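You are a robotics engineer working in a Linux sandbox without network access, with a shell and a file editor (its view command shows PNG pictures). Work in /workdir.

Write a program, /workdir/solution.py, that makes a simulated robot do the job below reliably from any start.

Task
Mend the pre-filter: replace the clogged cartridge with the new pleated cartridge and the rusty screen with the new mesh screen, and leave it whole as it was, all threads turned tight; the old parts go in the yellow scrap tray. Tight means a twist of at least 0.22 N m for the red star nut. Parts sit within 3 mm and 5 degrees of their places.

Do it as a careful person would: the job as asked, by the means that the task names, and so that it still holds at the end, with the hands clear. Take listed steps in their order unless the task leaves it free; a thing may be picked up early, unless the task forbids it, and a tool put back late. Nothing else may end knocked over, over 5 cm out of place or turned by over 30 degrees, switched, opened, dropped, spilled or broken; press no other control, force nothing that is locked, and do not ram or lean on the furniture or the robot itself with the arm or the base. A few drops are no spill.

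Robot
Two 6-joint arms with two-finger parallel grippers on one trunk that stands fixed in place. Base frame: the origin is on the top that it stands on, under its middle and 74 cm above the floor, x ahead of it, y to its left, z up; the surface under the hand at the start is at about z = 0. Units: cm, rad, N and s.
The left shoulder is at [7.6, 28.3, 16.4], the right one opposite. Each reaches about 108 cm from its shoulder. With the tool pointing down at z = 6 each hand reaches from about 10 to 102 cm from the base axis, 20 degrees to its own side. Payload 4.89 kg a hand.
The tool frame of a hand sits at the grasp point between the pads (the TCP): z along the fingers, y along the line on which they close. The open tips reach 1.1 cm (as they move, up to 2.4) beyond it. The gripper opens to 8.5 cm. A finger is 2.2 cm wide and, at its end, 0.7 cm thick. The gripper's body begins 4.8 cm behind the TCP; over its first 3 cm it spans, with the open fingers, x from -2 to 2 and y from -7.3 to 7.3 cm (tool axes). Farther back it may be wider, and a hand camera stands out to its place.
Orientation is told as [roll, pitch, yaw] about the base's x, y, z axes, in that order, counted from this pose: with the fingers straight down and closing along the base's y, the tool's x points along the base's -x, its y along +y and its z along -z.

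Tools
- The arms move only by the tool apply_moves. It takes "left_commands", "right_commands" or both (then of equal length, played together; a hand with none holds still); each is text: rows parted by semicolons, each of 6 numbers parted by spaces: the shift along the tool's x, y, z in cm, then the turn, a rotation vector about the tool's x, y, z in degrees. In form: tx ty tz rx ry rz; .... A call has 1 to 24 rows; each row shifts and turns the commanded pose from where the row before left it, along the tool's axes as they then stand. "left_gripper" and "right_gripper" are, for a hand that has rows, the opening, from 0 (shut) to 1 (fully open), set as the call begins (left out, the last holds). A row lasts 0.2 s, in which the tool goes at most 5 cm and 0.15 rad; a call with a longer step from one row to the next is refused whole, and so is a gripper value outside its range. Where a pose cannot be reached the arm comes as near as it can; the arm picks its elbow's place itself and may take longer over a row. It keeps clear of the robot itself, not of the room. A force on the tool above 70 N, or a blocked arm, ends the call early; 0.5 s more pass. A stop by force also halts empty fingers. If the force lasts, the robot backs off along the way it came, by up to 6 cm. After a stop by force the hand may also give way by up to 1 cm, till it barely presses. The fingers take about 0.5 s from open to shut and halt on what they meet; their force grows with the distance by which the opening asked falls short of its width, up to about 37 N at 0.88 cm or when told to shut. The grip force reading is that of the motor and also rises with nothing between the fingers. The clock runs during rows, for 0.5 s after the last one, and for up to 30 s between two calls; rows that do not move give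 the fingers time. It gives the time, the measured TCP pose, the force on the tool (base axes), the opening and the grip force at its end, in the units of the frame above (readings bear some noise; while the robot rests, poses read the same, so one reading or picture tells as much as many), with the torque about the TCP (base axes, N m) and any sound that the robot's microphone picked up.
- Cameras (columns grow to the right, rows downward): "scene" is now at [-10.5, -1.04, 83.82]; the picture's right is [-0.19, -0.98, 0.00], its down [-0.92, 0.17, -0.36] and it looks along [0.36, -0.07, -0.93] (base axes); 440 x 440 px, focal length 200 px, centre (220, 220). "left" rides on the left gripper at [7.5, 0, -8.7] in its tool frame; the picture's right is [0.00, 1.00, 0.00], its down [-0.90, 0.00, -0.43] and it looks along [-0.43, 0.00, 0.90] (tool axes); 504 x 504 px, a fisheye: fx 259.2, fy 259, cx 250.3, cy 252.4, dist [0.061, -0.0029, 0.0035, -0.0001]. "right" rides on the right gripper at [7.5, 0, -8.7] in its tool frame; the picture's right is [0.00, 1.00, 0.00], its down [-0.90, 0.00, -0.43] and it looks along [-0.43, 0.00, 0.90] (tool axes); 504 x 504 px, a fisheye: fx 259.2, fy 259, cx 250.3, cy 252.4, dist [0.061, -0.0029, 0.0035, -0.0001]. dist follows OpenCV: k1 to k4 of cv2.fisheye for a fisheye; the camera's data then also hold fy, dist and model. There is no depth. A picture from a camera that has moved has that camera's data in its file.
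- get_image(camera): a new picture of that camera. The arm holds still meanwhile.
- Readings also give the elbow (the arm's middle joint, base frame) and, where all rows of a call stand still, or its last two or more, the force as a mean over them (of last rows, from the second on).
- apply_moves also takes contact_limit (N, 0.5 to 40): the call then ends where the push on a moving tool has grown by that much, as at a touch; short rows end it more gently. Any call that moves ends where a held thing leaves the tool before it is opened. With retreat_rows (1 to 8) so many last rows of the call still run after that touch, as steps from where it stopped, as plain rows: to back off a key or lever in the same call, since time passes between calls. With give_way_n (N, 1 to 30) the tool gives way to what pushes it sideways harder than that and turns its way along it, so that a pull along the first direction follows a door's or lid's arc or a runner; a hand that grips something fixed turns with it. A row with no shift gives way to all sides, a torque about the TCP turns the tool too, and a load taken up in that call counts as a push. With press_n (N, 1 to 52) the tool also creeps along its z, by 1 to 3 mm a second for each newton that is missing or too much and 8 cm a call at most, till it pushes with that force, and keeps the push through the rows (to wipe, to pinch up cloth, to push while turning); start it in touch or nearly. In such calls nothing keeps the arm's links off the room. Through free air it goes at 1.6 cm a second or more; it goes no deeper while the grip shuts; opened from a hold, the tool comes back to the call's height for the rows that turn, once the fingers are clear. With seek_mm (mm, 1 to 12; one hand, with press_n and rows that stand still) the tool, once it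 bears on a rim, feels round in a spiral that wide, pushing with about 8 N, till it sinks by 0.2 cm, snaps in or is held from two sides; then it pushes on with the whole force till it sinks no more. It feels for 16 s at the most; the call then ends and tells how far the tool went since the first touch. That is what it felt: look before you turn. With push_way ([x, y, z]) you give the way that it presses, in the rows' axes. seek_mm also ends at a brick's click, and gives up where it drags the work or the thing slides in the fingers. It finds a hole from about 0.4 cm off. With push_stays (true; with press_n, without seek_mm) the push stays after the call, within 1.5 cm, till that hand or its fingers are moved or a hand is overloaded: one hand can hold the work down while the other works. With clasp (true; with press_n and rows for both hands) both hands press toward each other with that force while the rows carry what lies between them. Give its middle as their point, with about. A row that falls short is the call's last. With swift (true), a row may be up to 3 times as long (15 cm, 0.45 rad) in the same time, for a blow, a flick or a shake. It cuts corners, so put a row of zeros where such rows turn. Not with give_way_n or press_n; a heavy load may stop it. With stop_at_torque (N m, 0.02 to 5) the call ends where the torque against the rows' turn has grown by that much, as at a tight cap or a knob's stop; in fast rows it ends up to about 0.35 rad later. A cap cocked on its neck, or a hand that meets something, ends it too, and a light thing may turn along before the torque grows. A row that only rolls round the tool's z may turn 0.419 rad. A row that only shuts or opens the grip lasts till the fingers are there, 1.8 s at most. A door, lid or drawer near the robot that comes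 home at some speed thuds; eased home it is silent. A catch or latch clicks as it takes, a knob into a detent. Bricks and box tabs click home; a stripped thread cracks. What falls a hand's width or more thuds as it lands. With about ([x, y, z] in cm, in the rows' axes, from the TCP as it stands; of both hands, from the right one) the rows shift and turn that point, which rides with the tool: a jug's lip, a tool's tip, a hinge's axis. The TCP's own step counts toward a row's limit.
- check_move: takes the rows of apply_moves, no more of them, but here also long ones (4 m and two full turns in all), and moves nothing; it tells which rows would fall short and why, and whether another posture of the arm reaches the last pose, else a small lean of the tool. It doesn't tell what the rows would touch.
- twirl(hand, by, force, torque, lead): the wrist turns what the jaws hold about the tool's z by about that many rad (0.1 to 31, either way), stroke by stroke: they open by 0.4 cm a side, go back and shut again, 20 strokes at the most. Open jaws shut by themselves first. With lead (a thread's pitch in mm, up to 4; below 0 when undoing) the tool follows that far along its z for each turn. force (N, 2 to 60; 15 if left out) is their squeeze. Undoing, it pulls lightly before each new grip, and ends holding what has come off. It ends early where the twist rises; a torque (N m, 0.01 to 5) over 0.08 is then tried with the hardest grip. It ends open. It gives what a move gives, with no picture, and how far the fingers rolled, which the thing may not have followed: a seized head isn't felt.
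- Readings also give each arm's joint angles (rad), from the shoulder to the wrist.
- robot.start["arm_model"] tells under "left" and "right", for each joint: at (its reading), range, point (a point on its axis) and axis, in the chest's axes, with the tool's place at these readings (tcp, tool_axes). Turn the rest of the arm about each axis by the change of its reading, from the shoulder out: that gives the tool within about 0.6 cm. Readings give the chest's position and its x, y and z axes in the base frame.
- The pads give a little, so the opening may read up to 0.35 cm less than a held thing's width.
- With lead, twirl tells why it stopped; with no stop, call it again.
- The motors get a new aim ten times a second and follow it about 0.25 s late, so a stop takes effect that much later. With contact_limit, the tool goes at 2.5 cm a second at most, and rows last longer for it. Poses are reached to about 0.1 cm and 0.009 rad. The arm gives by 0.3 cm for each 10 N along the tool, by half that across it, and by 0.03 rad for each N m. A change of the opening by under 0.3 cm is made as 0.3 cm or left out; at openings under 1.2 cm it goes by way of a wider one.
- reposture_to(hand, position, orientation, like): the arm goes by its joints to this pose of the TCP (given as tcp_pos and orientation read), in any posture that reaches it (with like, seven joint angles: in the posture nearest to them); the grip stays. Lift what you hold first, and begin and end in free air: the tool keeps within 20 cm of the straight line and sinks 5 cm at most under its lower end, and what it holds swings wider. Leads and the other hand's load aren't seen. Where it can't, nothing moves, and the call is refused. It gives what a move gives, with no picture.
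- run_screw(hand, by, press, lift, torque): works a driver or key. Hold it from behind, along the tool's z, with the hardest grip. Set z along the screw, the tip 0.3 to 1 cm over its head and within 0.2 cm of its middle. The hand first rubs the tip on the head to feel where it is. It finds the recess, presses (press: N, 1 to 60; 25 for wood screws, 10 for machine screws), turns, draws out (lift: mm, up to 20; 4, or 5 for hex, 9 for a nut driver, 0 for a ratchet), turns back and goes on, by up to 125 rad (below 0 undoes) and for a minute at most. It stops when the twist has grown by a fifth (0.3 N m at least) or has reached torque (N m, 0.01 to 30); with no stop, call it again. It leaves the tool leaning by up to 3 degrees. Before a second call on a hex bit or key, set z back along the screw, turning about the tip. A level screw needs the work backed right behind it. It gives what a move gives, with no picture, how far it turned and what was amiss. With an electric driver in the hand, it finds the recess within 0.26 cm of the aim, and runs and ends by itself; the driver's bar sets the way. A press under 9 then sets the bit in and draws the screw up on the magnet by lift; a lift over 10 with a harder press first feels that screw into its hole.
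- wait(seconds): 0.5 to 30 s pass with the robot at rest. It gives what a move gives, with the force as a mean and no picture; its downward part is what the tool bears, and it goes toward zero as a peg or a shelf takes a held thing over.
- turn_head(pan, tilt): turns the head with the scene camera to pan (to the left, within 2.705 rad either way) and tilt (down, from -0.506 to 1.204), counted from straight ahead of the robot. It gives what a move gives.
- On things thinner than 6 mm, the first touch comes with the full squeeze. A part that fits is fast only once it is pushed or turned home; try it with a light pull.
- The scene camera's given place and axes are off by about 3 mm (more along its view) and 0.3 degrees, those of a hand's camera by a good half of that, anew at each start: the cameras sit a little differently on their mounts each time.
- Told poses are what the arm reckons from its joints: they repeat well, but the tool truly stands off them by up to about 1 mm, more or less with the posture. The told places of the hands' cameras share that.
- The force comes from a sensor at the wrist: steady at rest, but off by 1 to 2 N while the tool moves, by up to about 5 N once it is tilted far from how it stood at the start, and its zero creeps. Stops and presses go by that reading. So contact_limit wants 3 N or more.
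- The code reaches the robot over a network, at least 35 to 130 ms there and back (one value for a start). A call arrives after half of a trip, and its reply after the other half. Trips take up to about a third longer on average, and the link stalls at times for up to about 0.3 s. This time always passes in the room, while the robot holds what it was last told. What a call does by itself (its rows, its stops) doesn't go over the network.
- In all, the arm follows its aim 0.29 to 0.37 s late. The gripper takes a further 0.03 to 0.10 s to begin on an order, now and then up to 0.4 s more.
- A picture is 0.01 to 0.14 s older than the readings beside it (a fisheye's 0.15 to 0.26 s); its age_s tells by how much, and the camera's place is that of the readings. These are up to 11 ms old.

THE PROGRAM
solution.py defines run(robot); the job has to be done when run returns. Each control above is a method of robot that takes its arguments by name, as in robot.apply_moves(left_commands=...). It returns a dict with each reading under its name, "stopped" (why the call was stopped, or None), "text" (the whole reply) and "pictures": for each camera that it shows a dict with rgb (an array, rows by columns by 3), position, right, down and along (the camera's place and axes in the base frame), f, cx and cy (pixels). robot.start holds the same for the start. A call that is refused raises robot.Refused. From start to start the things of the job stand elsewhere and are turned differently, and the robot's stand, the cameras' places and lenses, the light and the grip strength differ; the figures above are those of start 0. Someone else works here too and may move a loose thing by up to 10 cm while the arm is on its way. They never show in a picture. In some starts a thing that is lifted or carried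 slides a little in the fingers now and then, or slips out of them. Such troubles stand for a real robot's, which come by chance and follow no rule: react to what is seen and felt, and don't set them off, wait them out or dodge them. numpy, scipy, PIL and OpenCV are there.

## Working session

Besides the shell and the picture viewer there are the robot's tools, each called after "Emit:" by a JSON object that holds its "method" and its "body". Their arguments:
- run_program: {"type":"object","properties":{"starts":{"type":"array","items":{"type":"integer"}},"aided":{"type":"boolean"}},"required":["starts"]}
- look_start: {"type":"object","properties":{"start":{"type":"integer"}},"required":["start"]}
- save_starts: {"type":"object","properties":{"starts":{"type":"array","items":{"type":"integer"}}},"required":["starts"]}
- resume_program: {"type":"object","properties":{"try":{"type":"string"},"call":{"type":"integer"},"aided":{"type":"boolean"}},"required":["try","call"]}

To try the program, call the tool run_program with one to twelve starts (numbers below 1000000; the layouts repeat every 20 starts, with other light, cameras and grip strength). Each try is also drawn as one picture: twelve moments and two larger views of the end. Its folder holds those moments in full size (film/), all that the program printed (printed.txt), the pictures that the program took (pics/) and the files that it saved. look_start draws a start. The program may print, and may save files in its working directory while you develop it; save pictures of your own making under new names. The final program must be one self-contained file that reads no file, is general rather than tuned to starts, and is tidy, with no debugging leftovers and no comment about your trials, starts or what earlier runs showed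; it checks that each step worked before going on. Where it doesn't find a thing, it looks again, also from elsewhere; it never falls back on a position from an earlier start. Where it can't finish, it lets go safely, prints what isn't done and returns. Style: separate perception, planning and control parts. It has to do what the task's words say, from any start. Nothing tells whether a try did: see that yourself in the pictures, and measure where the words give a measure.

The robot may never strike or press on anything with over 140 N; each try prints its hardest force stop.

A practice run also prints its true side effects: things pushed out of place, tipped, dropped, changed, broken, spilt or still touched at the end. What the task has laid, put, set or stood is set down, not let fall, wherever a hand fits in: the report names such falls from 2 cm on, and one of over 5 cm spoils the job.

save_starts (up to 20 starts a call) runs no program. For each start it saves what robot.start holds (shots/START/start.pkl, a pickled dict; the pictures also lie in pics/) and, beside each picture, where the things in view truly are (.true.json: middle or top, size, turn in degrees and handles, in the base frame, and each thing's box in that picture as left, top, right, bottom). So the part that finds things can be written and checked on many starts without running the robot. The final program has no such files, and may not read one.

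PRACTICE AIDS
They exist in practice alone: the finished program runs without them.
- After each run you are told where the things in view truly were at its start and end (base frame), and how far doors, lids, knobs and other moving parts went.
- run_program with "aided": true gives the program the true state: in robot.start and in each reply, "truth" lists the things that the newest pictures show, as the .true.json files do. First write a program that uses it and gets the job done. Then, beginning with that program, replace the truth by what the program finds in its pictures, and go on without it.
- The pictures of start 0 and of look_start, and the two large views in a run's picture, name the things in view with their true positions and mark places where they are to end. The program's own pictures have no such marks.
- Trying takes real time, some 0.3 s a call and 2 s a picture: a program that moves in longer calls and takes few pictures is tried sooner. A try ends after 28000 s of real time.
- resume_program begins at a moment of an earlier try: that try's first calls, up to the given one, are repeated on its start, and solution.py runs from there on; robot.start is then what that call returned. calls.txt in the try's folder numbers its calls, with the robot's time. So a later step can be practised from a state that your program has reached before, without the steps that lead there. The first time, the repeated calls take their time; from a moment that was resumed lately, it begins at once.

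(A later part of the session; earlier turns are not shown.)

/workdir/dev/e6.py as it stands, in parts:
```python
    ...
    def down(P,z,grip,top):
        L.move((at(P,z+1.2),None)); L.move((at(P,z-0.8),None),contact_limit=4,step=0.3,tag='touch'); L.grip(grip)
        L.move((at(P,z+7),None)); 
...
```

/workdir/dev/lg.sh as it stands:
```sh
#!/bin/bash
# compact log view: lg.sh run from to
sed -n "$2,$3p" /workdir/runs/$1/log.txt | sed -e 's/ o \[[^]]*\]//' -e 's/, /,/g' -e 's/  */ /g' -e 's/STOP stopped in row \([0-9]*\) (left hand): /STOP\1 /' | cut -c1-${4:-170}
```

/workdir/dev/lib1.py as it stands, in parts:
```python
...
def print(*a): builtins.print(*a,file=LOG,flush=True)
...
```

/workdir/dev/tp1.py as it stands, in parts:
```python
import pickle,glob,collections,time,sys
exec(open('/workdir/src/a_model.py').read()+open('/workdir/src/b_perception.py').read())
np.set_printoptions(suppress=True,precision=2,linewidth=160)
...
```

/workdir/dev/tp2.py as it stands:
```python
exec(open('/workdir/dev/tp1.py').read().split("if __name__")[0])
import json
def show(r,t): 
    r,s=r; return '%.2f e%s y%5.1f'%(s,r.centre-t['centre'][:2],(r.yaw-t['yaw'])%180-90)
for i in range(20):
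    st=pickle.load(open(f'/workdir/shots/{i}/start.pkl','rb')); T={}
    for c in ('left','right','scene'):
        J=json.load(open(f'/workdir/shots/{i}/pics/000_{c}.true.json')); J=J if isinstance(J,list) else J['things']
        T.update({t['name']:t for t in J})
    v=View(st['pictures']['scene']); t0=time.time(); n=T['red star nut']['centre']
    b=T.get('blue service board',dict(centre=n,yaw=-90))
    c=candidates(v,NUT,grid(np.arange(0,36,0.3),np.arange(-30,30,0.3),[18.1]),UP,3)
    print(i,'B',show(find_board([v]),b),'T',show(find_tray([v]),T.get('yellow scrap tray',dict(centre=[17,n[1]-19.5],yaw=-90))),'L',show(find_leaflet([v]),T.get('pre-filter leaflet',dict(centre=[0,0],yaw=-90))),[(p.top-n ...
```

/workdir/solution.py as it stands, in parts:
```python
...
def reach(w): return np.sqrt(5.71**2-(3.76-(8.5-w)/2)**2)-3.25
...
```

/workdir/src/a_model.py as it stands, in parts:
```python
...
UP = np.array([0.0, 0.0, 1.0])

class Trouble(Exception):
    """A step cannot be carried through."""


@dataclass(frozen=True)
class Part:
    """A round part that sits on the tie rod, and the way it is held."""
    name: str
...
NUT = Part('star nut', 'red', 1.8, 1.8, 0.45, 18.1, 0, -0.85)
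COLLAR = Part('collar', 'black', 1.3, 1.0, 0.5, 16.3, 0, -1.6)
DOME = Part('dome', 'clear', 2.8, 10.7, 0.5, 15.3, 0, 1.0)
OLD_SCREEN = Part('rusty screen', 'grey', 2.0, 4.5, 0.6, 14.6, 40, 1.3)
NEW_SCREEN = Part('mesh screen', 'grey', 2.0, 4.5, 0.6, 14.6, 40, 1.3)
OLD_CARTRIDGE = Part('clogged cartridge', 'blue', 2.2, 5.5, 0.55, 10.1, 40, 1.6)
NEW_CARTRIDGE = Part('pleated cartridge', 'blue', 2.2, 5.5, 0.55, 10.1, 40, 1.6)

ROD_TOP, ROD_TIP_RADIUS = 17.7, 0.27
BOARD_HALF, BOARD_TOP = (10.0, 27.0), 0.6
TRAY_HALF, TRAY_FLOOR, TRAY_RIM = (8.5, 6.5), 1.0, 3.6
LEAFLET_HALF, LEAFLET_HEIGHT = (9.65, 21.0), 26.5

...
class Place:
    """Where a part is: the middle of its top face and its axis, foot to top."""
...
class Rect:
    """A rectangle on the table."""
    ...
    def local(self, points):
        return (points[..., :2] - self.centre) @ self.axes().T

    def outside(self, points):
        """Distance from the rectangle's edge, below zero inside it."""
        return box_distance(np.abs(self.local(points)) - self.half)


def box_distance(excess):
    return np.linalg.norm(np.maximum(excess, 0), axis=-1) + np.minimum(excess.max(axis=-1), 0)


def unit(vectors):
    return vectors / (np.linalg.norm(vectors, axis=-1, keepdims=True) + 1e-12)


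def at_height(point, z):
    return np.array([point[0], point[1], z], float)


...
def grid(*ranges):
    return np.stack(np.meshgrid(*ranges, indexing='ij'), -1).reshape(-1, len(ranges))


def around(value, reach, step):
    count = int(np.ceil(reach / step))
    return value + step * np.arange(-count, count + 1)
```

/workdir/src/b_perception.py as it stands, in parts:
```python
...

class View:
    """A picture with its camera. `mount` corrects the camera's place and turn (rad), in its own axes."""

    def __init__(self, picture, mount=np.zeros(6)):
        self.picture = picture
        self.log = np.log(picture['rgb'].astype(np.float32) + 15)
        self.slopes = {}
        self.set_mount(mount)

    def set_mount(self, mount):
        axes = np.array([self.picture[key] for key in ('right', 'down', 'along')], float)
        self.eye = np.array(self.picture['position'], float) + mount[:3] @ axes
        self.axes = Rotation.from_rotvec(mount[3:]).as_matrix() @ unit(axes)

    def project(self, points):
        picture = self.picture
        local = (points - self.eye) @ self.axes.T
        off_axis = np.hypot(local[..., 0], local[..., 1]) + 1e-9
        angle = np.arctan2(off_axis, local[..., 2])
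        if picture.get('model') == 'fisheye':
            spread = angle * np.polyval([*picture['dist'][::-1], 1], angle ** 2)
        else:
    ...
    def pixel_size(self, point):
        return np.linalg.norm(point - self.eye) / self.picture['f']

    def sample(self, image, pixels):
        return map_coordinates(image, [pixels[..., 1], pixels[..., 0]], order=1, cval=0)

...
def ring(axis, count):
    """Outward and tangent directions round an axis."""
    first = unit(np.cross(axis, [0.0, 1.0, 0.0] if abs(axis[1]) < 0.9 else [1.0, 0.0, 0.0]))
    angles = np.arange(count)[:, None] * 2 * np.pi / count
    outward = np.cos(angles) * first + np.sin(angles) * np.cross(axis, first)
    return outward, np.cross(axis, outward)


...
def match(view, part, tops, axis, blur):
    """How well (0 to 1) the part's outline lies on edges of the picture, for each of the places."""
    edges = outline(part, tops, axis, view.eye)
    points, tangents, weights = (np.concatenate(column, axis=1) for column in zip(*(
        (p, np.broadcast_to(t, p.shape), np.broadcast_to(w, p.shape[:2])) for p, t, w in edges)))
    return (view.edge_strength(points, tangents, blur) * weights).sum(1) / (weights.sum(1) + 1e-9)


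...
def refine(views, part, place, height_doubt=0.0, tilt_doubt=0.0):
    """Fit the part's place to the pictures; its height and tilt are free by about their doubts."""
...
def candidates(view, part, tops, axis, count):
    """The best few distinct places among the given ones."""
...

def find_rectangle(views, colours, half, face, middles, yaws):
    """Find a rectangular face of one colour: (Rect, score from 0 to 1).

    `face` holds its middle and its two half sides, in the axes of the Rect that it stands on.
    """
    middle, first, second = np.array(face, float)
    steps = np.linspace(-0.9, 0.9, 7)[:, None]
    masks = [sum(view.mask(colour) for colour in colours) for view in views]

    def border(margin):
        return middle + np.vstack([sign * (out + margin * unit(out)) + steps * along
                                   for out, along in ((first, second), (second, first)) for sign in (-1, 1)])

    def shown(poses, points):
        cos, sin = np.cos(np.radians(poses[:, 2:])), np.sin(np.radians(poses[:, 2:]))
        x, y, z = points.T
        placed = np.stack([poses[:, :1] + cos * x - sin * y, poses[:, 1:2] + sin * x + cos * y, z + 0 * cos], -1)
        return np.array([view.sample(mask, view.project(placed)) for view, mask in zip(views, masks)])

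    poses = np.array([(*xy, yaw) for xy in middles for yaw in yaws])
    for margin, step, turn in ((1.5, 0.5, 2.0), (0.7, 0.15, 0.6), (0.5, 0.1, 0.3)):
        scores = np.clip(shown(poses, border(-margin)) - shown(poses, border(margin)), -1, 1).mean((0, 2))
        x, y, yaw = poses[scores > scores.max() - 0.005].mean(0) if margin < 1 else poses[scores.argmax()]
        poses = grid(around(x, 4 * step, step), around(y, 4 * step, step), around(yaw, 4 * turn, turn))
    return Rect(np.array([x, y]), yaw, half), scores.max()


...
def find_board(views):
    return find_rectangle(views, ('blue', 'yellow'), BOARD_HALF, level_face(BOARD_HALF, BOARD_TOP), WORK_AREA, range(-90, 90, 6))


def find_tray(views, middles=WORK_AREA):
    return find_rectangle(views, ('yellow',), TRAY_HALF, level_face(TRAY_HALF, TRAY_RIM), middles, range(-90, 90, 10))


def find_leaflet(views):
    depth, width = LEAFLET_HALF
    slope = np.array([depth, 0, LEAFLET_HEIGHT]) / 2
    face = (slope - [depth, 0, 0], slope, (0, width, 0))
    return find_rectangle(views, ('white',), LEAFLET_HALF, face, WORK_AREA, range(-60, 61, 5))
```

View /workdir/v/a.png

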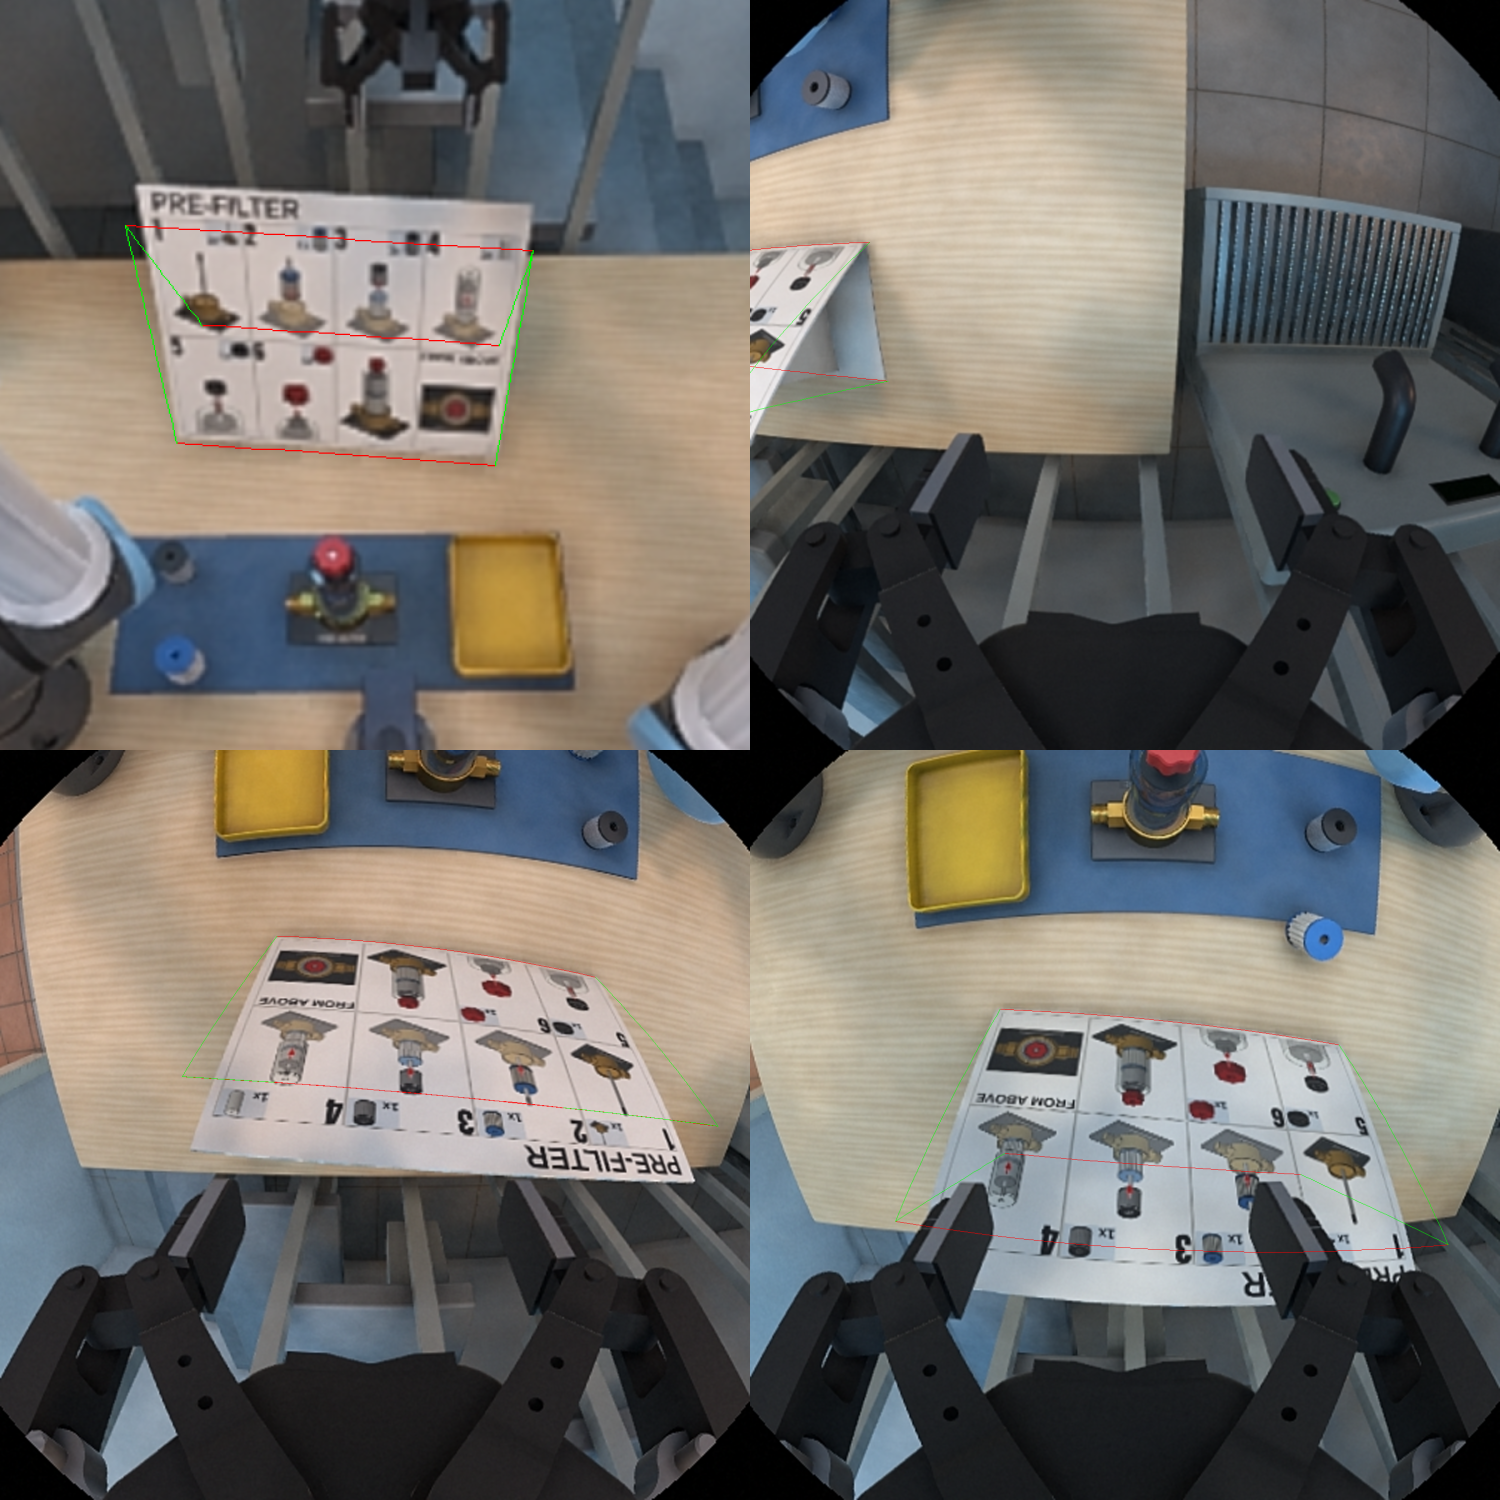

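```bash
cd /workdir && python - <<'E'
s=open('src/b_perception.py').read()
s=s.replace("""    slope = np.array([depth, 0, LEAFLET_HEIGHT]) / 2
    face = (slope - [depth, 0, 0], slope, (0, width, 0))
""","""    face = ((0, 0, LEAFLET_HEIGHT / 2), (depth, 0, LEAFLET_HEIGHT / 2), (0, width, 0))
""")
open('src/b_perception.py','w').write(s)
E
python dev/tp2.py | sed 's/array//g' | cut -c66-98 | paste - - ; bash dev/lg.sh 007_start11 8 34 200; echo; tail -22 runs/007_start11/log.txt | cut -c1-230
```

```text
8 e[-3.73  0.13] y  0.1 [([-1.1, 	1 e[-0.15 -0.05] y  3.4 [([-0.5, 
0.73 0.85] y  1.3 [([17.5,  8.8])	5 e[-3.84  0.26] y  0.5 [([-1.4, 
7 e[-2.39 -0.53] y -0.7 [([18.1, 	e[0.38 0.25] y  0.6 [([15.1,  9.3
1 e[0.3 0.7] y  0.8 [([18.7, 10.9	-4.08  0.53] y -2.4 [([18.7,  5.9
.95  0.37] y -0.0 [([-0.8,  0.1])	e[-3.17  0.11] y  0.4 [([17.5, 10
 e[-2.1  -0.25] y  0.8 [([-0.5, -	[-2.76  0.5 ] y -0.6 [([-0.8, -0.
62 e[-2.99 -0.56] y  0.8 [([-1.1,	 e[-2.55 -0.77] y  0.7 [([18.1, 1
 e[-2.  -0.8] y  0.3 [([18.7,  5.	63 e[0.21 0.12] y  1.1 [([-0.8, -
2.25  0.3 ] y  0.4 [([18.1,  5.1]	66 e[-2.86 -0.42] y -0.2 [([18.7,
[-2.85  0.15] y  0.1 [([-0.8,  0.	[-2.57  0.67] y  0.0 [([17.8,  8.
l t18.7 spin err [ 0.02 -0.07 -0.03] p [17.02,5.43,19.03] F [-0.9,1.1,0.4] T [-0.13,-0.08,-0.04] w 3.36 33.9 q7 2.726 
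l t19.8 grip 5.20 err [ 0.02 -0.07 -0.03] p [17.02,5.43,19.03] F [-0.3,0.7,0.4] T [-0.1,-0.05,0.01] w 5.24 0.1 q7 2.726 
l t23.5 spin err [ 0.06 -0.09 -0.01] p [17.06,5.41,19.05] F [0.2,0.1,0.2] T [-0.04,0.01,-0.01] w 5.24 0.0 q7 -2.663 
l t25.2 grip 0.00 err [ 0.07 -0.05 0.01] p [17.07,5.45,19.07] F [0.2,0.1,0.0] T [0.0,0.02,0.0] w 3.32 34.1 q7 -2.663 
l t28.9 spin err [ 0.01 -0.11 -0. ] p [17.01,5.39,19.16] F [0.3,0.6,-0.1] T [-0.05,0.24,-0.05] w 3.32 33.7 q7 2.724 
l t30.0 grip 5.20 err [ 0.01 -0.12 -0. ] p [17.01,5.38,19.16] F [-0.3,0.1,-0.1] T [-0.04,-0.04,0.0] w 5.24 0.0 q7 2.726 
l t33.7 spin err [-0.02 -0.1 0.03] p [16.98,5.4,19.19] F [0.5,0.5,-0.2] T [-0.08,0.06,0.01] w 5.24 0.0 q7 -2.658 
l t35.4 grip 0.00 err [ 0.01 -0.06 0.05] p [17.01,5.44,19.21] F [0.4,0.4,-0.4] T [-0.04,-0.02,-0.03] w 3.44 33.7 q7 -2.658 
l t39.1 spin err [ 0.01 -0.05 0.07] p [17.01,5.45,19.34] F [0.6,1.2,0.2] T [-0.19,0.02,-0.03] w 3.32 30.8 q7 2.726 
l t40.2 grip 5.20 err [ 0. -0.05 0.06] p [17.0,5.45,19.33] F [0.1,1.4,-0.1] T [-0.21,0.0,0.0] w 5.24 0.1 q7 2.726 
l t43.9 spin err [ 0.04 -0.06 0.09] p [17.04,5.44,19.36] F [0.0,0.6,-0.5] T [-0.09,0.0,0.0] w 5.24 0.0 q7 -2.655 
l t45.6 grip 0.00 err [ 0.04 -0.06 0.1 ] p [17.04,5.44,19.37] F [0.0,0.9,-0.3] T [-0.13,0.0,-0.02] w 3.49 34.0 q7 -2.655 
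l t49.3 spin err [ 0.01 -0.09 0.09] p [17.01,5.41,19.47] F [0.4,0.8,-0.1] T [-0.07,-0.08,-0.03] w 3.44 33.2 q7 2.728 
l t50.4 grip 5.20 err [ 0.01 -0.09 0.09] p [17.01,5.41,19.47] F [-0.1,0.8,-0.5] T [-0.13,-0.01,-0.01] w 5.24 0.0 q7 2.728 
l t54.1 spin err [ 0.08 -0.1 0.12] p [17.08,5.4,19.5] F [0.2,1.0,-0.1] T [-0.15,0.02,0.01] w 5.24 0.1 q7 -2.66 
l t55.8 grip 0.00 err [ 0.08 -0.09 0.14] p [17.08,5.41,19.52] F [-0.2,1.0,-0.1] T [-0.14,-0.05,-0.01] w 3.56 33.6 q7 -2.658 
l t59.5 spin err [ 0.03 -0.13 0.16] p [17.03,5.37,19.64] F [1.0,-1.5,-0.8] T [-0.22,0.08,-0.03] w 3.56 33.9 q7 2.731 
l t60.6 grip 5.20 err [ 0.02 -0.01 0.14] p [17.02,5.49,19.62] F [0.0,0.7,0.4] T [-0.12,-0.02,-0.01] w 5.24 0.1 q7 2.73 
l t64.3 spin err [-0.01 -0.05 0.13] p [16.99,5.45,19.61] F [0.2,0.9,0.1] T [-0.14,0.02,0.0] w 5.24 0.1 q7 -2.658 
l t66.0 grip 0.00 err [-0.01 -0.05 0.16] p [16.99,5.45,19.64] F [0.5,1.0,0.3] T [-0.17,0.03,0.0] w 3.6 33.8 q7 -2.656 
l t70.6 spin err [ 0.01 -0.05 0.18] p [17.01,5.45,19.77] F [-0.2,0.4,-1.5] T [-0.1,-0.02,0.0] w 3.6 33.5 q7 2.728 
l t71.7 pull err [ 0.01 -0.05 -0.42] p [17.01,5.45,19.77] F [-0.5,1.2,-0.2] T [-0.06,0.01,0.01] w 3.6 34.0 q7 2.728 STOP3 the force on the tool changed by as much 
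l t72.6 move err [ 0.01 -0.05 0.17] p [17.01,5.45,19.76] F [-1.2,1.8,4.8] T [-0.04,-0.02,0.0] w 3.6 33.1 q7 2.728 
l t75.2 grip 5.20 err [ 0.02 -0.04 0.08] p [17.02,5.46,19.67] F [0.0,-0.2,0.1] T [0.01,-0.01,0.01] w 5.17 0.1 q7 2.728 
l t78.9 spin err [-0.03 -0.07 -0.1 ] p [16.97,5.43,19.49] F [0.3,1.2,0.5] T [-0.18,0.03,0.0] w 5.17 0.1 q7 -2.656 
l t80.6 grip 0.00 err [-0.02 -0.06 -0.09] p [16.98,5.44,19.5] F [0.9,1.4,0.4] T [-0.22,0.08,0.02] w 3.6 33.8 q7 -2.658 
l t84.3 spin err [ 0.02 -0.03 -0.05] p [17.02,5.47,19.65] F [-0.6,1.1,-0.1] T [-0.18,-0.1,0.01] w 3.6 33.9 q7 2.731 

l t334.5 spin err [ 0.02 -0.05 -0.25] p [17.02, 5.46, 18.71] o [0.002, -0.004, 1.803] F [0.4, 0.8, 0.2] T [-0.12, 0.06, 0.0] w 5.24 0.1 q7 2.723  {'hardest press of base, trunk or arm so far': '100 N', 'stops so far': '2, the hard
l t336.2 grip 0.00 err [ 0.03 -0.05 -0.24] p [17.03, 5.46, 18.72] o [0.0, -0.004, 1.803] F [0.8, 0.6, 0.0] T [-0.09, 0.11, 0.0] w 3.51 33.1 q7 2.723  {'hardest press of base, trunk or arm so far': '100 N', 'stops so far': '2, the 
l t339.9 spin err [ 0.01 -0.05 -0.24] p [17.01, 5.46, 18.61] o [0.002, 0.0, 2.697] F [0.1, 1.2, 3.1] T [-0.08, 0.05, 0.05] w 3.51 33.4 q7 -2.669  {'hardest press of base, trunk or arm so far': '100 N', 'stops so far': '2, the hard
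  TRUTH screwing [('red star nut', [17.1, 5.5, 17.3], -127.0, 0)]
l t341.1 grip 5.20 err [ 0.   -0.05 -0.33] p [17.0, 5.46, 18.52] o [0.002, 0.0, 2.704] F [0.7, 1.3, 0.1] T [-0.19, 0.1, 0.01] w 5.19 0.0 q7 -2.66  {'hardest press of base, trunk or arm so far': '100 N', 'stops so far': '2, the har
l t344.8 spin err [ 0.01 -0.05 -0.29] p [17.01, 5.46, 18.56] o [-0.002, -0.002, 1.803] F [0.7, 0.2, -0.3] T [-0.01, 0.09, 0.01] w 5.19 0.2 q7 2.724  {'hardest press of base, trunk or arm so far': '100 N', 'stops so far': '2, the h
l t346.5 grip 0.00 err [ 0.04 -0.06 -0.25] p [17.04, 5.45, 18.6] o [-0.002, -0.002, 1.805] F [1.0, 0.3, -0.1] T [-0.03, 0.14, 0.01] w 3.56 33.0 q7 2.724  {'hardest press of base, trunk or arm so far': '100 N', 'stops so far': '2, 
l t350.6 spin err [ 0.04 -0.04 -0.25] p [17.04, 5.47, 18.49] o [0.0, -0.002, 2.705] F [0.9, 0.3, -0.1] T [-0.08, 0.1, 0.05] w 3.56 33.4 q7 -2.658 STOP stopped in row 15 (left hand): the torque grew by the amount asked; th {'hardes
  TRUTH screwing [('red star nut', [17.1, 5.5, 17.2], -75.0, 0)]
hd 154.98508358288768
l t351.9 hold err [0. 0. 0.] p [17.04, 5.47, 18.49] o [0.0, -0.002, 2.705] F [0.6, 0.4, -0.3] T [-0.04, 0.07, -0.01] w 3.56 33.8 q7 -2.658  {'hardest press of base, trunk or arm so far': '100 N', 'stops so far': '2, the hardest at
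l t357.7 tight err [ 0.    0.   -0.01] p [17.04, 5.47, 18.48] o [0.0, -0.002, 2.539] F [0.5, 0.0, 0.1] T [0.01, 0.04, -0.13] w 3.56 33.8 q7 -2.824 STOP stopped in row 11 (left hand): the torque grew by the amount asked; th {'harde
hd 145.47398418371603
l t359.0 hold err [0. 0. 0.] p [17.04, 5.47, 18.48] o [0.0, -0.002, 2.541] F [0.5, 0.0, 0.1] T [0.02, 0.05, -0.11] w 3.56 33.5 q7 -2.822  {'hardest press of base, trunk or arm so far': '100 N', 'stops so far': '2, the hardest at 7
l t360.0 tight err [0. 0. 0.] p [17.04, 5.47, 18.48] o [0.0, -0.002, 2.53] F [1.1, 0.2, 0.2] T [-0.13, 0.12, -0.29] w 3.56 33.6 q7 -2.833 STOP stopped in row 3 (left hand): the torque grew by the amount asked; the {'hardest press 
hd 144.95832216809828
l t361.3 hold err [0. 0. 0.] p [17.04, 5.47, 18.48] o [0.0, -0.002, 2.534] F [0.7, 1.1, 0.6] T [-0.1, 0.08, -0.21] w 3.56 33.8 q7 -2.829  {'hardest press of base, trunk or arm so far': '100 N', 'stops so far': '2, the hardest at 7
l t362.4 tight err [0. 0. 0.] p [17.04, 5.47, 18.48] o [0.0, -0.002, 2.526] F [0.9, 1.0, 0.4] T [-0.11, 0.05, -0.23] w 3.56 33.8 q7 -2.838 STOP stopped in row 3 (left hand): the torque grew by the amount asked; the {'hardest press
l t363.4 grip 5.50 err [ 0.   -0.01  0.  ] p [17.04, 5.46, 18.48] o [0.0, -0.002, 2.534] F [0.6, 0.8, 0.4] T [-0.13, 0.07, 0.01] w 5.56 0.1 q7 -2.829  {'hardest press of base, trunk or arm so far': '100 N', 'stops so far': '2, the
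l t364.6 move err [ 0.01 -0.03 -0.01] p [17.01, 5.47, 25.99] o [0.0, 0.0, 2.534] F [0.4, 0.6, -1.2] T [-0.08, 0.05, -0.01] w 5.56 0.0 q7 -2.829  {'hardest press of base, trunk or arm so far': '100 N', 'stops so far': '2, the harde
  TRUTH end [('pleated cartridge', [17.3, 24.8, 3.4], 89.0, 0), ('mesh screen', [17.1, 5.4, 6.9], 45.0, 0), ('clear sight dome', [17.1, 5.4, 9.9], -90.0, 0), ('black sealing collar', [17.1, 5.4, 15.8], -90.0, 0), ('red star nut', 
real 595.16983294487
```

```bash
cd /workdir && cat > dev/tp4.py <<'E'
exec(open('/workdir/dev/tp1.py').read().split("if __name__")[0])
import json
D=[]
for i in range(20):
    st=pickle.load(open(f'/workdir/shots/{i}/start.pkl','rb')); T={}
    for c in ('left','right','scene'):
        J=json.load(open(f'/workdir/shots/{i}/pics/000_{c}.true.json')); J=J if isinstance(J,list) else J['things']
        T.update({t['name']:t for t in J})
    D.append((View(st['pictures']['scene']),T['pre-filter leaflet']))
for run in (13.5,15.3,17):
    E=[]
    for v,t in D:
        face=((-9.65+run/2,0,13.25),(run/2,0,13.25),(0,21,0))
        r,s=find_rectangle([v],('white',),LEAFLET_HALF,face,grid(np.arange(38,60,1.5),np.arange(-15,25,1.5)),range(-30,31,5))
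        E.append([*(r.centre-t['centre'][:2]),(r.yaw-t['yaw'])%180-90,s])
    print(run,np.mean(E,0),np.std(E,0),np.min(E,0),np.max(E,0))
E
python dev/tp4.py
```

```text
13.5 [ 1.26  0.23 -0.12  0.88] [0.48 0.35 0.59 0.05] [ 0.45 -0.5  -1.46  0.77] [2.12 0.8  0.8  0.99]
15.3 [0.74 0.22 0.13 0.95] [0.4  0.35 0.36 0.04] [-0.01 -0.6  -0.6   0.85] [1.47 0.83 0.76 1.  ]
17 [-0.04  0.19  0.21  0.73] [0.64 0.35 0.47 0.04] [-1.3  -0.67 -0.4   0.63] [1.03 0.75 1.84 0.81]
```

```bash
cd /workdir && python - <<'E'
s=open('src/a_model.py').read()
s=s.replace("LEAFLET_HALF, LEAFLET_HEIGHT = (9.65, 21.0), 26.5","LEAFLET_HALF, LEAFLET_HEIGHT = (7.65, 21.0), 26.5")
s=s.replace("ROD_TOP, ROD_TIP_RADIUS = 17.7, 0.27","ROD_TOP, ROD_TIP_RADIUS, THREAD_PITCH = 17.7, 0.27, 0.125\nHEAD_RADIUS, HEAD_TOP = 7.5, 5.5")
s=s.replace('''class Trouble(Exception):
    """A step cannot be carried through."""
''','''class Trouble(Exception):
    """A step cannot be carried through."""


class Slipped(Trouble):
    """The held part has left the fingers."""
''')
open('src/a_model.py','w').write(s)
s=open('src/b_perception.py').read()
s=s.replace('''class View:
    """A picture with its camera. `mount` corrects the camera's place and turn (rad), in its own axes."""

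    def __init__(self, picture, mount=np.zeros(6)):
        self.picture = picture
        self.log = np.log(picture['rgb'].astype(np.float32) + 15)
        self.slopes = {}
        self.set_mount(mount)

    def set_mount(self, mount):
        axes = np.array([self.picture[key] for key in ('right', 'down', 'along')], float)
        self.eye = np.array(self.picture['position'], float) + mount[:3] @ axes
        self.axes = Rotation.from_rotvec(mount[3:]).as_matrix() @ unit(axes)
''','''class View:
    """A picture with its camera. `mount` corrects the camera's told place, in the camera's own axes."""

    def __init__(self, picture, mount=(0, 0, 0)):
        self.picture = picture
        self.log = np.log(picture['rgb'].astype(np.float32) + 15)
        self.axes = unit(np.array([picture[key] for key in ('right', 'down', 'along')], float))
        self.eye = np.array(picture['position'], float) + mount @ self.axes
        self.slopes = {}
''')
s=s.replace('''def find_rectangle(''','''def find_upright(view, part, near, reach, support):
    """The part standing within `reach` of a point, or None. `support` gives the height that it stands at."""
    step = max(2 * view.pixel_size(near), reach / 70)
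    spots = grid(around(near[0], reach, step), around(near[1], reach, step))
    spots = spots[np.linalg.norm(spots - near[:2], axis=1) < reach + step]
    heights = support(spots, part)
    tops = np.column_stack([spots, heights + part.height])[np.isfinite(heights)]
    fits = [refine([view], part, guess, 0.3 * bool(part.lean), 8 * bool(part.lean))
            for guess in candidates(view, part, tops, UP, 3)]
    place, score = max(fits, key=lambda fit: fit[1], default=(None, 0))
    return place if score > SURE else None


def find_held(view, part, expected):
    """The part in the fingers, which may have slid down or swung since it was last seen, or None."""
    swing_axis = view.axes[0]
    swings = np.arange(-10, 10.5, 1.0) if part.lean else [0]
    tops = expected.top - np.arange(-0.3, 1.6, 0.1)[:, None] * UP
    top = tops[match(view, part, tops, expected.axis, 1.5).argmax()]
    if part is NUT:
        return Place(top, expected.axis)
    place, _ = refine([view], part, Place(top, expected.axis), 0.5)
    axes = [Rotation.from_rotvec(np.radians(swing) * swing_axis).apply(place.axis) for swing in swings]
    axis = max(axes, key=lambda axis: match(view, part, place.top[None], axis, 1.0)[0])
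    place, score = refine([view], part, Place(place.top, axis), 0.5, 10 * bool(part.lean))
    return place if score > SURE else None


def find_rod_tip(view, near, reach):
    """The rod's flat tip, a bright disc in a darker ring, or None."""
    outward = ring(UP, 16)[0]
    shade = cv2.GaussianBlur(view.log.mean(-1), (0, 0), 0.7)
    tip, contrast = at_height(near, ROD_TOP), 0
    for span, step in ((reach, 0.08), (0.2, 0.02)):
        tips = grid(around(tip[0], span, step), around(tip[1], span, step), [ROD_TOP])
        inner, outer = (view.sample(shade, view.project(tips[:, None] + factor * ROD_TIP_RADIUS * outward))
                        for factor in (0.7, 1.4))
        scores = np.sort(inner - outer, axis=1)[:, :12].mean(1)
        contrast = scores.max()
        tip = tips[scores >= contrast - 0.1 * abs(contrast)].mean(0) if step < 0.05 else tips[scores.argmax()]
    return tip[:2] if contrast > 0.15 else None


def calibrate(sightings):
    """The rod's axis and the hand camera's offset, from the nut's top as it was found in several views."""
    def misses(values):
        top, mount = at_height(values, NUT.seat), values[2:]
        aside = [np.cross(top - view.eye - mount @ view.axes, unit(seen - view.eye)) for view, seen in sightings]
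        return np.concatenate([np.ravel(aside) / 0.02, mount / 0.17])

    values = least_squares(misses, np.r_[sightings[0][1][:2], 0, 0, 0]).x
    return values[:2], values[2:]


def find_rectangle(''')
s=s.replace('''class View:''','''SURE = 0.4      # least outline match of a part that counts as found


class View:''',1)
open('src/b_perception.py','w').write(s)
E
cat > src/c_planning.py <<'E'
# -------------------------------------------------------------------------------------------- planning

DOWN = np.diag([-1.0, 1.0, -1.0])       # the tool's axes with the fingers straight down
CRUISE = 25.0                           # height of the TCP between places
FULL_OPENING = 8.5


def turn_about_z(degrees):
    return Rotation.from_euler('z', degrees, degrees=True)


@dataclass
class Pose:
    """A pose of the TCP. The heading is not wrapped, so it also tells how far the wrist is wound."""
    position: np.ndarray
    heading: float
    swing: np.ndarray       # rotation vector (rad) away from straight down, in the heading's axes

    @classmethod
    def of(cls, position, rotation, near_heading):
        across = (turn_about_z(-near_heading) * rotation).apply([0, 1, 0])
        heading = near_heading + np.degrees(np.arctan2(-across[0], across[1]))
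        return cls(np.array(position, float), heading, (turn_about_z(-heading) * rotation).as_rotvec())

    @classmethod
    def leaning(cls, position, heading, lean=0.0):
        return cls(np.array(position, float), heading, np.radians([0.0, lean, 0.0]))

    def rotation(self):
        return turn_about_z(self.heading) * Rotation.from_rotvec(self.swing)

    def axes(self):
        return self.rotation().as_matrix() @ DOWN

    def shifted(self, shift):
        return Pose(self.position + shift, self.heading, self.swing)

    def raised_to(self, z):
        return self.shifted(UP * max(z - self.position[2], 0))

    def toward(self, other, share):
        return Pose(*(a + share * (b - a) for a, b in zip(vars(self).values(), vars(other).values())))

    def to_tool(self, place):
        return Place((place.top - self.position) @ self.axes(), place.axis @ self.axes())

    def to_base(self, place):
        return Place(self.position + self.axes() @ place.top, self.axes() @ place.axis)


def usual_hold(part):
    """The part's place in the tool's axes when it is gripped as intended."""
    pose = Pose.leaning([0, 0, 0], 0, part.lean)
    grip_point = pose.axes()[:, 2] * (0.24 if part.lean else 0)
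    return pose.to_tool(Place(grip_point + part.depth * UP, UP))


def pose_for(hold, place, heading):
    """The pose at this heading that puts a part, held like that, at this place."""
    lean = np.degrees(np.arctan2(hold.axis[0], -hold.axis[2]))
    plain = Pose.leaning([0, 0, 0], heading, lean)
    axis = plain.to_base(hold).axis
    righting = Rotation.from_rotvec(unit(np.cross(axis, place.axis)) * np.arccos(np.clip(axis @ place.axis, -1, 1)))
    pose = Pose.of([0, 0, 0], righting * plain.rotation(), heading)
    return pose.shifted(place.top - pose.to_base(hold).top)


def interpolate(start, waypoints, step, turn_step=0.13):
    """Poses from the start through the waypoints, at most `step` cm and `turn_step` rad apart."""
    poses = []
    for goal in waypoints:
        angle = np.hypot(np.radians(goal.heading - start.heading), np.linalg.norm(goal.swing - start.swing))
        count = max(1, int(np.ceil(max(np.linalg.norm(goal.position - start.position) / step, angle / turn_step))))
        poses += [start.toward(goal, (i + 1) / count) for i in range(count)]
        start = goal
    return poses


def hand_spheres(opening):
    """Spheres (x, y, z, radius) in the tool's axes that cover the fingers, the gripper and its camera."""
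    tip = np.sqrt(5.71 ** 2 - (opening / 2 - 0.49) ** 2) - 3.25
    finger = [(x, opening / 2 + 0.45, tip - back, 0.65) for x in (-0.55, 0.55) for back in (0.55, 1.5, 2.5, 3.5)]
    finger += [(0, opening / 2 + 1.4, tip - 4.0, 1.4), (0, opening / 2 + 1.9, tip - 5.5, 1.5),
               (0, 2.5, -6.2, 1.9), (0, 5.0, -6.8, 1.9), (0, 5.0, -8.8, 1.9)]
    body = [(0, 0, -10, 3.9), (0, 0, -13, 3.9), (4.5, 0, -12, 2.5), (7.5, 0, -10.5, 2.6)]
    return np.vstack([finger, np.array(finger) * [1, -1, 1, 1], body])


def part_spheres(part, place):
    drops = np.linspace(0, part.height, 4)[:, None]
    return np.column_stack([place.top - drops * place.axis, np.full(4, part.radius)])


class Arm:
    """The left arm's links for a pose of its tool, with the elbow up."""
    SHOULDER_OFFSET, ELBOW_OFFSET, WRIST_OFFSET, WRIST_LENGTH, TOOL_LENGTH = 13.8, 13.1, 12.7, 10.0, 24.2
    UPPER_ARM, FOREARM = 42.5, 39.2

    def __init__(self, start):
        self.base = np.array(start['arm_model']['left']['point'][0]) + start['chest position']

    def spheres(self, pose):
        """Spheres (x, y, z, radius) along the links, or None where the pose is out of reach."""
        pointing = pose.axes()[:, 2]
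        wrist = pose.position - self.TOOL_LENGTH * pointing
        x, y, _ = wrist - self.base
        sine = (self.SHOULDER_OFFSET - self.ELBOW_OFFSET + self.WRIST_OFFSET) / np.hypot(x, y)
        if sine > 0.95:
            return None
        azimuth = np.arctan2(y, x) + np.arcsin(sine)
        hinge = np.array([-np.sin(azimuth), np.cos(azimuth), 0])
        middle = wrist - self.WRIST_LENGTH * unit(np.cross(pointing, hinge))
        forearm_end = middle + self.WRIST_OFFSET * hinge
        shoulder = self.base - (self.SHOULDER_OFFSET - self.ELBOW_OFFSET) * hinge
        span = np.linalg.norm(forearm_end - shoulder)
        way = (forearm_end - shoulder) / span
        along = (span ** 2 + self.UPPER_ARM ** 2 - self.FOREARM ** 2) / (2 * span)
        if along > self.UPPER_ARM:
            return None
        elbow = shoulder + along * way + np.sqrt(self.UPPER_ARM ** 2 - along ** 2) * np.cross(way, hinge)
        beside = -self.ELBOW_OFFSET * hinge
        links = [(shoulder + beside, elbow + beside, 6.5), (elbow, forearm_end, 5.0),
                 (forearm_end + 2 * hinge, middle, 5.0), (middle + 0.2 * (middle - wrist), wrist, 5.0),
                 (wrist - 2 * pointing, wrist + 10 * pointing, 5.0)]
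        return np.vstack([np.linspace([*a, radius], [*b, radius], 2 + int(np.linalg.norm(a - b) / 3))
                          for a, b, radius in links])


def cylinder_distance(points, place, radius, height):
    offset = points - place.top
    axial = offset @ place.axis
    radial = np.linalg.norm(offset - axial[..., None] * place.axis, axis=-1)
    return box_distance(np.stack([radial - radius, np.abs(axial + height / 2) - height / 2], -1))


@dataclass
class World:
    """What is known of the things on the table."""
    board: Rect
    tray: Rect
    leaflet: Rect
    rod: np.ndarray     # where its axis meets the table
    fitted: list        # the parts on the rod, lowest first
    loose: dict         # the places of the parts that stand about

    def support(self, spots, part):
        """The height that a loose part stands at on each spot; nan where it cannot be."""
        heights = np.where(self.board.outside(spots) < 0, BOARD_TOP, 0.0)
        in_tray = self.tray.outside(spots) < 0
        heights[in_tray] = TRAY_FLOOR if part in (OLD_SCREEN, OLD_CARTRIDGE) else np.nan
        taken = (self.leaflet.outside(spots) < 0) | (np.linalg.norm(spots - self.rod, axis=-1) < 4.5)
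        for other, place in self.loose.items():
            if other is not part:
                taken |= np.linalg.norm(spots - place.top[:2], axis=-1) < other.radius
        return np.where(taken, np.nan, heights)

    def distance(self, points, skip=()):
        """How far the points are from the nearest thing, leaving out the skipped parts or the 'filter'."""
        z = points[..., 2]
        depth, width = self.leaflet.half
        across, along = np.moveaxis(self.leaflet.local(points), -1, 0)
        slope = unit(np.array([-LEAFLET_HEIGHT, 2 * depth]))
        distances = [box_distance(np.stack([(across + depth) * slope[0] + z * slope[1], np.abs(along) - width,
                                            z - LEAFLET_HEIGHT], -1)),
                     box_distance(np.stack([np.abs(self.tray.outside(points) + 0.2) - 0.3, z - TRAY_RIM], -1))]
        if 'filter' not in skip:
            distances += [cylinder_distance(points, Place(at_height(self.rod, top), UP), radius, top)
                          for radius, top in ((HEAD_RADIUS, HEAD_TOP), (DOME.radius, NUT.seat))]
        distances += [cylinder_distance(points, place, part.radius, part.height)
                      for part, place in self.loose.items() if part not in skip]
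        return np.min(distances, axis=0)

    def seat_of(self, part):
        return Place(at_height(self.rod, part.seat), UP)


class Planner:
    """Chooses headings, routes and free spots that keep the arm, the hand and its load clear of the things."""

    def __init__(self, arm, world):
        self.arm, self.world = arm, world

    def clearance(self, poses, opening, load=(), skip=()):
        """The least gap along the poses. `load` holds the spheres of a held part, in the tool's axes."""
        tool = np.vstack([hand_spheres(opening), *load])
        gaps = []
        for pose in poses:
            links = self.arm.spheres(pose)
            if links is None:
                return -np.inf
            gaps += [self.world.distance(pose.position + tool[:, :3] @ pose.axes().T, skip) - tool[:, 3],
                     np.minimum(self.world.distance(links[:, :3]), links[:, 2]) - links[:, 3]]
        return np.concatenate(gaps).min()

    def approaches(self, hold, place, opening, skip, preferred):
        """Poses that put the hold at the place and can be come down to, the best first."""
        ranked = []
        for heading in range(-200, 121, 10):
            pose = pose_for(hold, place, heading)
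            gap = self.clearance(interpolate(pose, [pose, pose.raised_to(CRUISE)], 2.5), opening, skip=skip)
            if gap > 0.2:
                ranked.append((abs(heading - preferred) / 60 - min(gap, 2.5), heading, pose))
        return [pose for *_, pose in sorted(ranked)]

    def routes(self, start, goal, opening, load, hang):
        """Clear ways up, across and down to the goal, the shortest first. `hang`: the load's depth under the TCP."""
        for extra in (0, 7):
            height = max(CRUISE, NUT.seat + 2 + hang) + extra
            up, over = start.raised_to(height), goal.raised_to(height)
            middle = up.toward(over, 0.5)
            outer = at_height([self.world.rod[0] + 11, 0.5 * middle.position[1]], middle.position[2])
            for across in ([over], [Pose(outer, middle.heading, 0.5 * middle.swing), over]):
                if self.clearance(interpolate(up, across, 3.0), opening, load) > 0.3:
                    yield [up, *across, goal]

    def parking_spots(self, part):
        """Free spots on the bare table for a part, near the filter and away from the new parts."""
        world = self.world
        spots = grid(np.arange(10, 50, 1.0), np.arange(-35, 36, 1.0))
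        room = np.minimum(world.distance(np.column_stack([spots, np.ones(len(spots))]), (part,)),
                          world.board.outside(spots) + 2.5) - part.radius
        wish = world.rod + (13.5, -3 if part is DOME else -12)
        costs = np.where(room > 3.2, np.linalg.norm((spots - wish) * (2, 1), axis=1) - 2 * np.minimum(room, 5), np.inf)
        return self.spread(spots, costs, 0.0, part)

    def tray_spots(self, part):
        """Free spots in the tray; the first part goes to the end near the robot, to leave room for the second."""
        tray = self.world.tray
        spots = tray.centre + grid(np.arange(-4, 4.5, 1.0), np.arange(-1, 1.5, 1.0)) @ tray.axes()
        room = self.world.distance(np.column_stack([spots, np.full(len(spots), 3.0)]), (part,)) - part.radius
        costs = np.where(room > 1.0, 0.1 * spots[:, 0] - np.minimum(room, 2.5), np.inf)
        return self.spread(spots, costs, TRAY_FLOOR, part)

    @staticmethod
    def spread(spots, costs, floor, part):
        for _ in range(8):
            if not np.isfinite(costs.min()):
                return
            spot = spots[costs.argmin()]
            yield Place(at_height(spot, floor + part.height), UP)
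            costs = np.where(np.linalg.norm(spots - spot, axis=1) < 2.5, np.inf, costs)


E
cat > src/d_control.py <<'E'
# --------------------------------------------------------------------------------------------- control

class Hand:
    """One arm: turns poses into rows, and keeps its readings and the pose that it is told to hold."""
    ROWS_PER_CALL = 24

    def __init__(self, robot, side):
        self.robot, self.side = robot, side
        model = robot.start['arm_model'][side]
        self.winding = np.zeros(7)
        self.winding[[0, 6]] = np.sign([model['axis'][0][2], -np.dot(model['axis'][6], model['tool_axes'][2])])
        self.held_width = None
        self.read(robot.start)
        self.aim = self.pose

    def read(self, reply):
        def reading(name):
            return np.array(reply[f'{self.side}_{name}'], float)

        self.joints, self.width = reading('joint angles'), float(reading('width'))
        self.force, self.torque = reading('contact_force'), reading('torque')
        self.pose = Pose.of(reading('tcp_pos'), Rotation.from_euler('xyz', reading('orientation')),
                            np.degrees(self.winding @ self.joints))

    def rows(self, poses):
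        rows = []
        for before, after in zip([self.aim, *poses], poses):
            axes = before.axes()
            turn = Rotation.from_matrix(axes.T @ after.axes()).as_rotvec(degrees=True)
            rows.append(' '.join(f'{value:.4f}' for value in (*(after.position - before.position) @ axes, *turn)))
        return {f'{self.side}_commands': ';'.join(rows)}

    def can_follow(self, waypoints):
        poses = interpolate(self.aim, waypoints, 8.0, 0.4)
        picks = np.unique(np.linspace(0, len(poses) - 1, self.ROWS_PER_CALL).round().astype(int))
        return 'fall short' not in self.robot.check_move(**self.rows([poses[i] for i in picks]))['text']

    def play(self, poses, opening=None, **options):
        """Run the poses as rows. Returns whether all of them ran; raises if the held part is lost."""
        if opening is not None:
            options[f'{self.side}_gripper'] = min(opening / FULL_OPENING, 1.0)
        for first in range(0, len(poses), self.ROWS_PER_CALL):
            batch = poses[first:first + self.ROWS_PER_CALL]
            reply = self.robot.apply_moves(**self.rows(batch), **options)
            self.read(reply)
            astray = np.linalg.norm(self.pose.position - batch[-1].position) > 0.7
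            self.aim = self.pose if reply['stopped'] or astray or 'press_n' in options else batch[-1]
            if self.held_width and self.width < self.held_width - 0.6:
                self.held_width = None
                raise Slipped('it slipped out of the fingers')
            if reply['stopped'] or astray:
                return False
        return True

    def move(self, *waypoints, step=4.5, opening=None):
        """Go through free air and come to rest, so that a picture may follow."""
        if not self.play(interpolate(self.aim, waypoints, step) + 2 * [waypoints[-1]], opening):
            raise Trouble('the arm did not get where it was sent')

    def trim(self, goal, tolerance=0.035):
        """Go to a near pose and take out what the joints' friction leaves of the way."""
        self.move(goal, step=2.5)
        for _ in range(3):
            if np.linalg.norm((self.pose.position - goal.position)[:2]) < tolerance:
                return
            self.aim = self.pose
            self.move(goal)

    def feel(self, goal, limit=4.0, step=0.3):
        """Creep toward a pose. Returns whether something was touched on the way."""
        return not self.play(interpolate(self.aim, [goal], step), contact_limit=limit)

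    def press(self, force, seek_mm):
        """Press straight down and feel round for the hole."""
        self.play(2 * [self.aim], press_n=force, seek_mm=seek_mm, push_way=list(-UP @ self.aim.axes()))

    def rest(self):
        self.read(self.robot.wait(seconds=0.5))

    def shut_on(self, part):
        """Shut the fingers. Returns whether they hold something as wide as the part."""
        self.play([self.aim], 0.0)
        if abs(self.width + 0.12 - 2 * part.radius) < 0.45:
            self.held_width = self.width
        return bool(self.held_width)

    def open(self, opening):
        self.held_width = None
        self.play([self.aim], opening)

    def middle_heading(self):
        """The heading at which the wrist is in the middle of its range, with the fingers down."""
        return np.degrees(self.winding[0] * self.joints[0])


E
cat > src/e_job.py <<'E'
# --------------------------------------------------------------------------------------------- the job

STROKE = 360 * 6 / 7        # six of the nut's seven lobes, so that each new grip finds it the same way
TIGHT, SEATED = 0.30, 0.10  # N m
TRIES = 4


def opening_for(part):
    return 2 * part.radius + 2.0


class Job:
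    def __init__(self, robot):
        self.robot = robot
        self.hand = Hand(robot, 'left')
        self.mount = np.zeros(3)
        self.world = self.planner = None
        self.held = self.hold = None        # the part in the fingers, and its place in the tool's axes

    # Looking

    def look(self, camera='left'):
        picture = self.robot.get_image(camera=camera)['pictures'][camera]
        return View(picture, self.mount if camera == 'left' else np.zeros(3))

    def clear_the_view(self):
        """Fold the right arm out to its side, and bring the left hand high over the near part of the table."""
        right = Hand(self.robot, 'right')
        right.move(right.aim.raised_to(44), Pose.leaning([45, -50, 44], -30), Pose.leaning([20, -78, 44], -80))
        self.hand.move(self.hand.aim.raised_to(38), Pose.leaning([28, 16, 36], 0))

    def survey(self):
        """Find the board, the tray, the leaflet, the filter and the new parts."""
        views = [View(self.robot.start['pictures']['scene']), self.look()]
        for x, y in ((30, 0), (30, 24), (34, -10)):
            found = [find_board(views), find_tray(views), find_leaflet(views)]
            if min(score for _, score in found) > 0.35:
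                board = found[0][0]
                nut = find_upright(views[-1], NUT, at_height(board.centre, NUT.seat), 12,
                                   lambda spots, part: np.full(len(spots), COLLAR.seat))
                if nut:
                    break
            self.robot.turn_head(pan=0.0, tilt=1.15)
            self.hand.move(Pose.leaning([x, y, 36], 0))
            views = [self.look('scene'), self.look()]
        else:
            raise Trouble('the filter, its board, the tray or the leaflet was not found')
        self.world = World(*(rect for rect, _ in found), nut.top[:2], [OLD_CARTRIDGE, OLD_SCREEN, DOME, COLLAR, NUT], {})
        self.planner = Planner(Arm(self.robot.start), self.world)
        for part in (NEW_CARTRIDGE, NEW_SCREEN):
            self.world.loose[part] = (find_upright(views[-1], part, at_height(board.centre, 0), 34, self.world.support)
                                      or self.search(part, board.centre))

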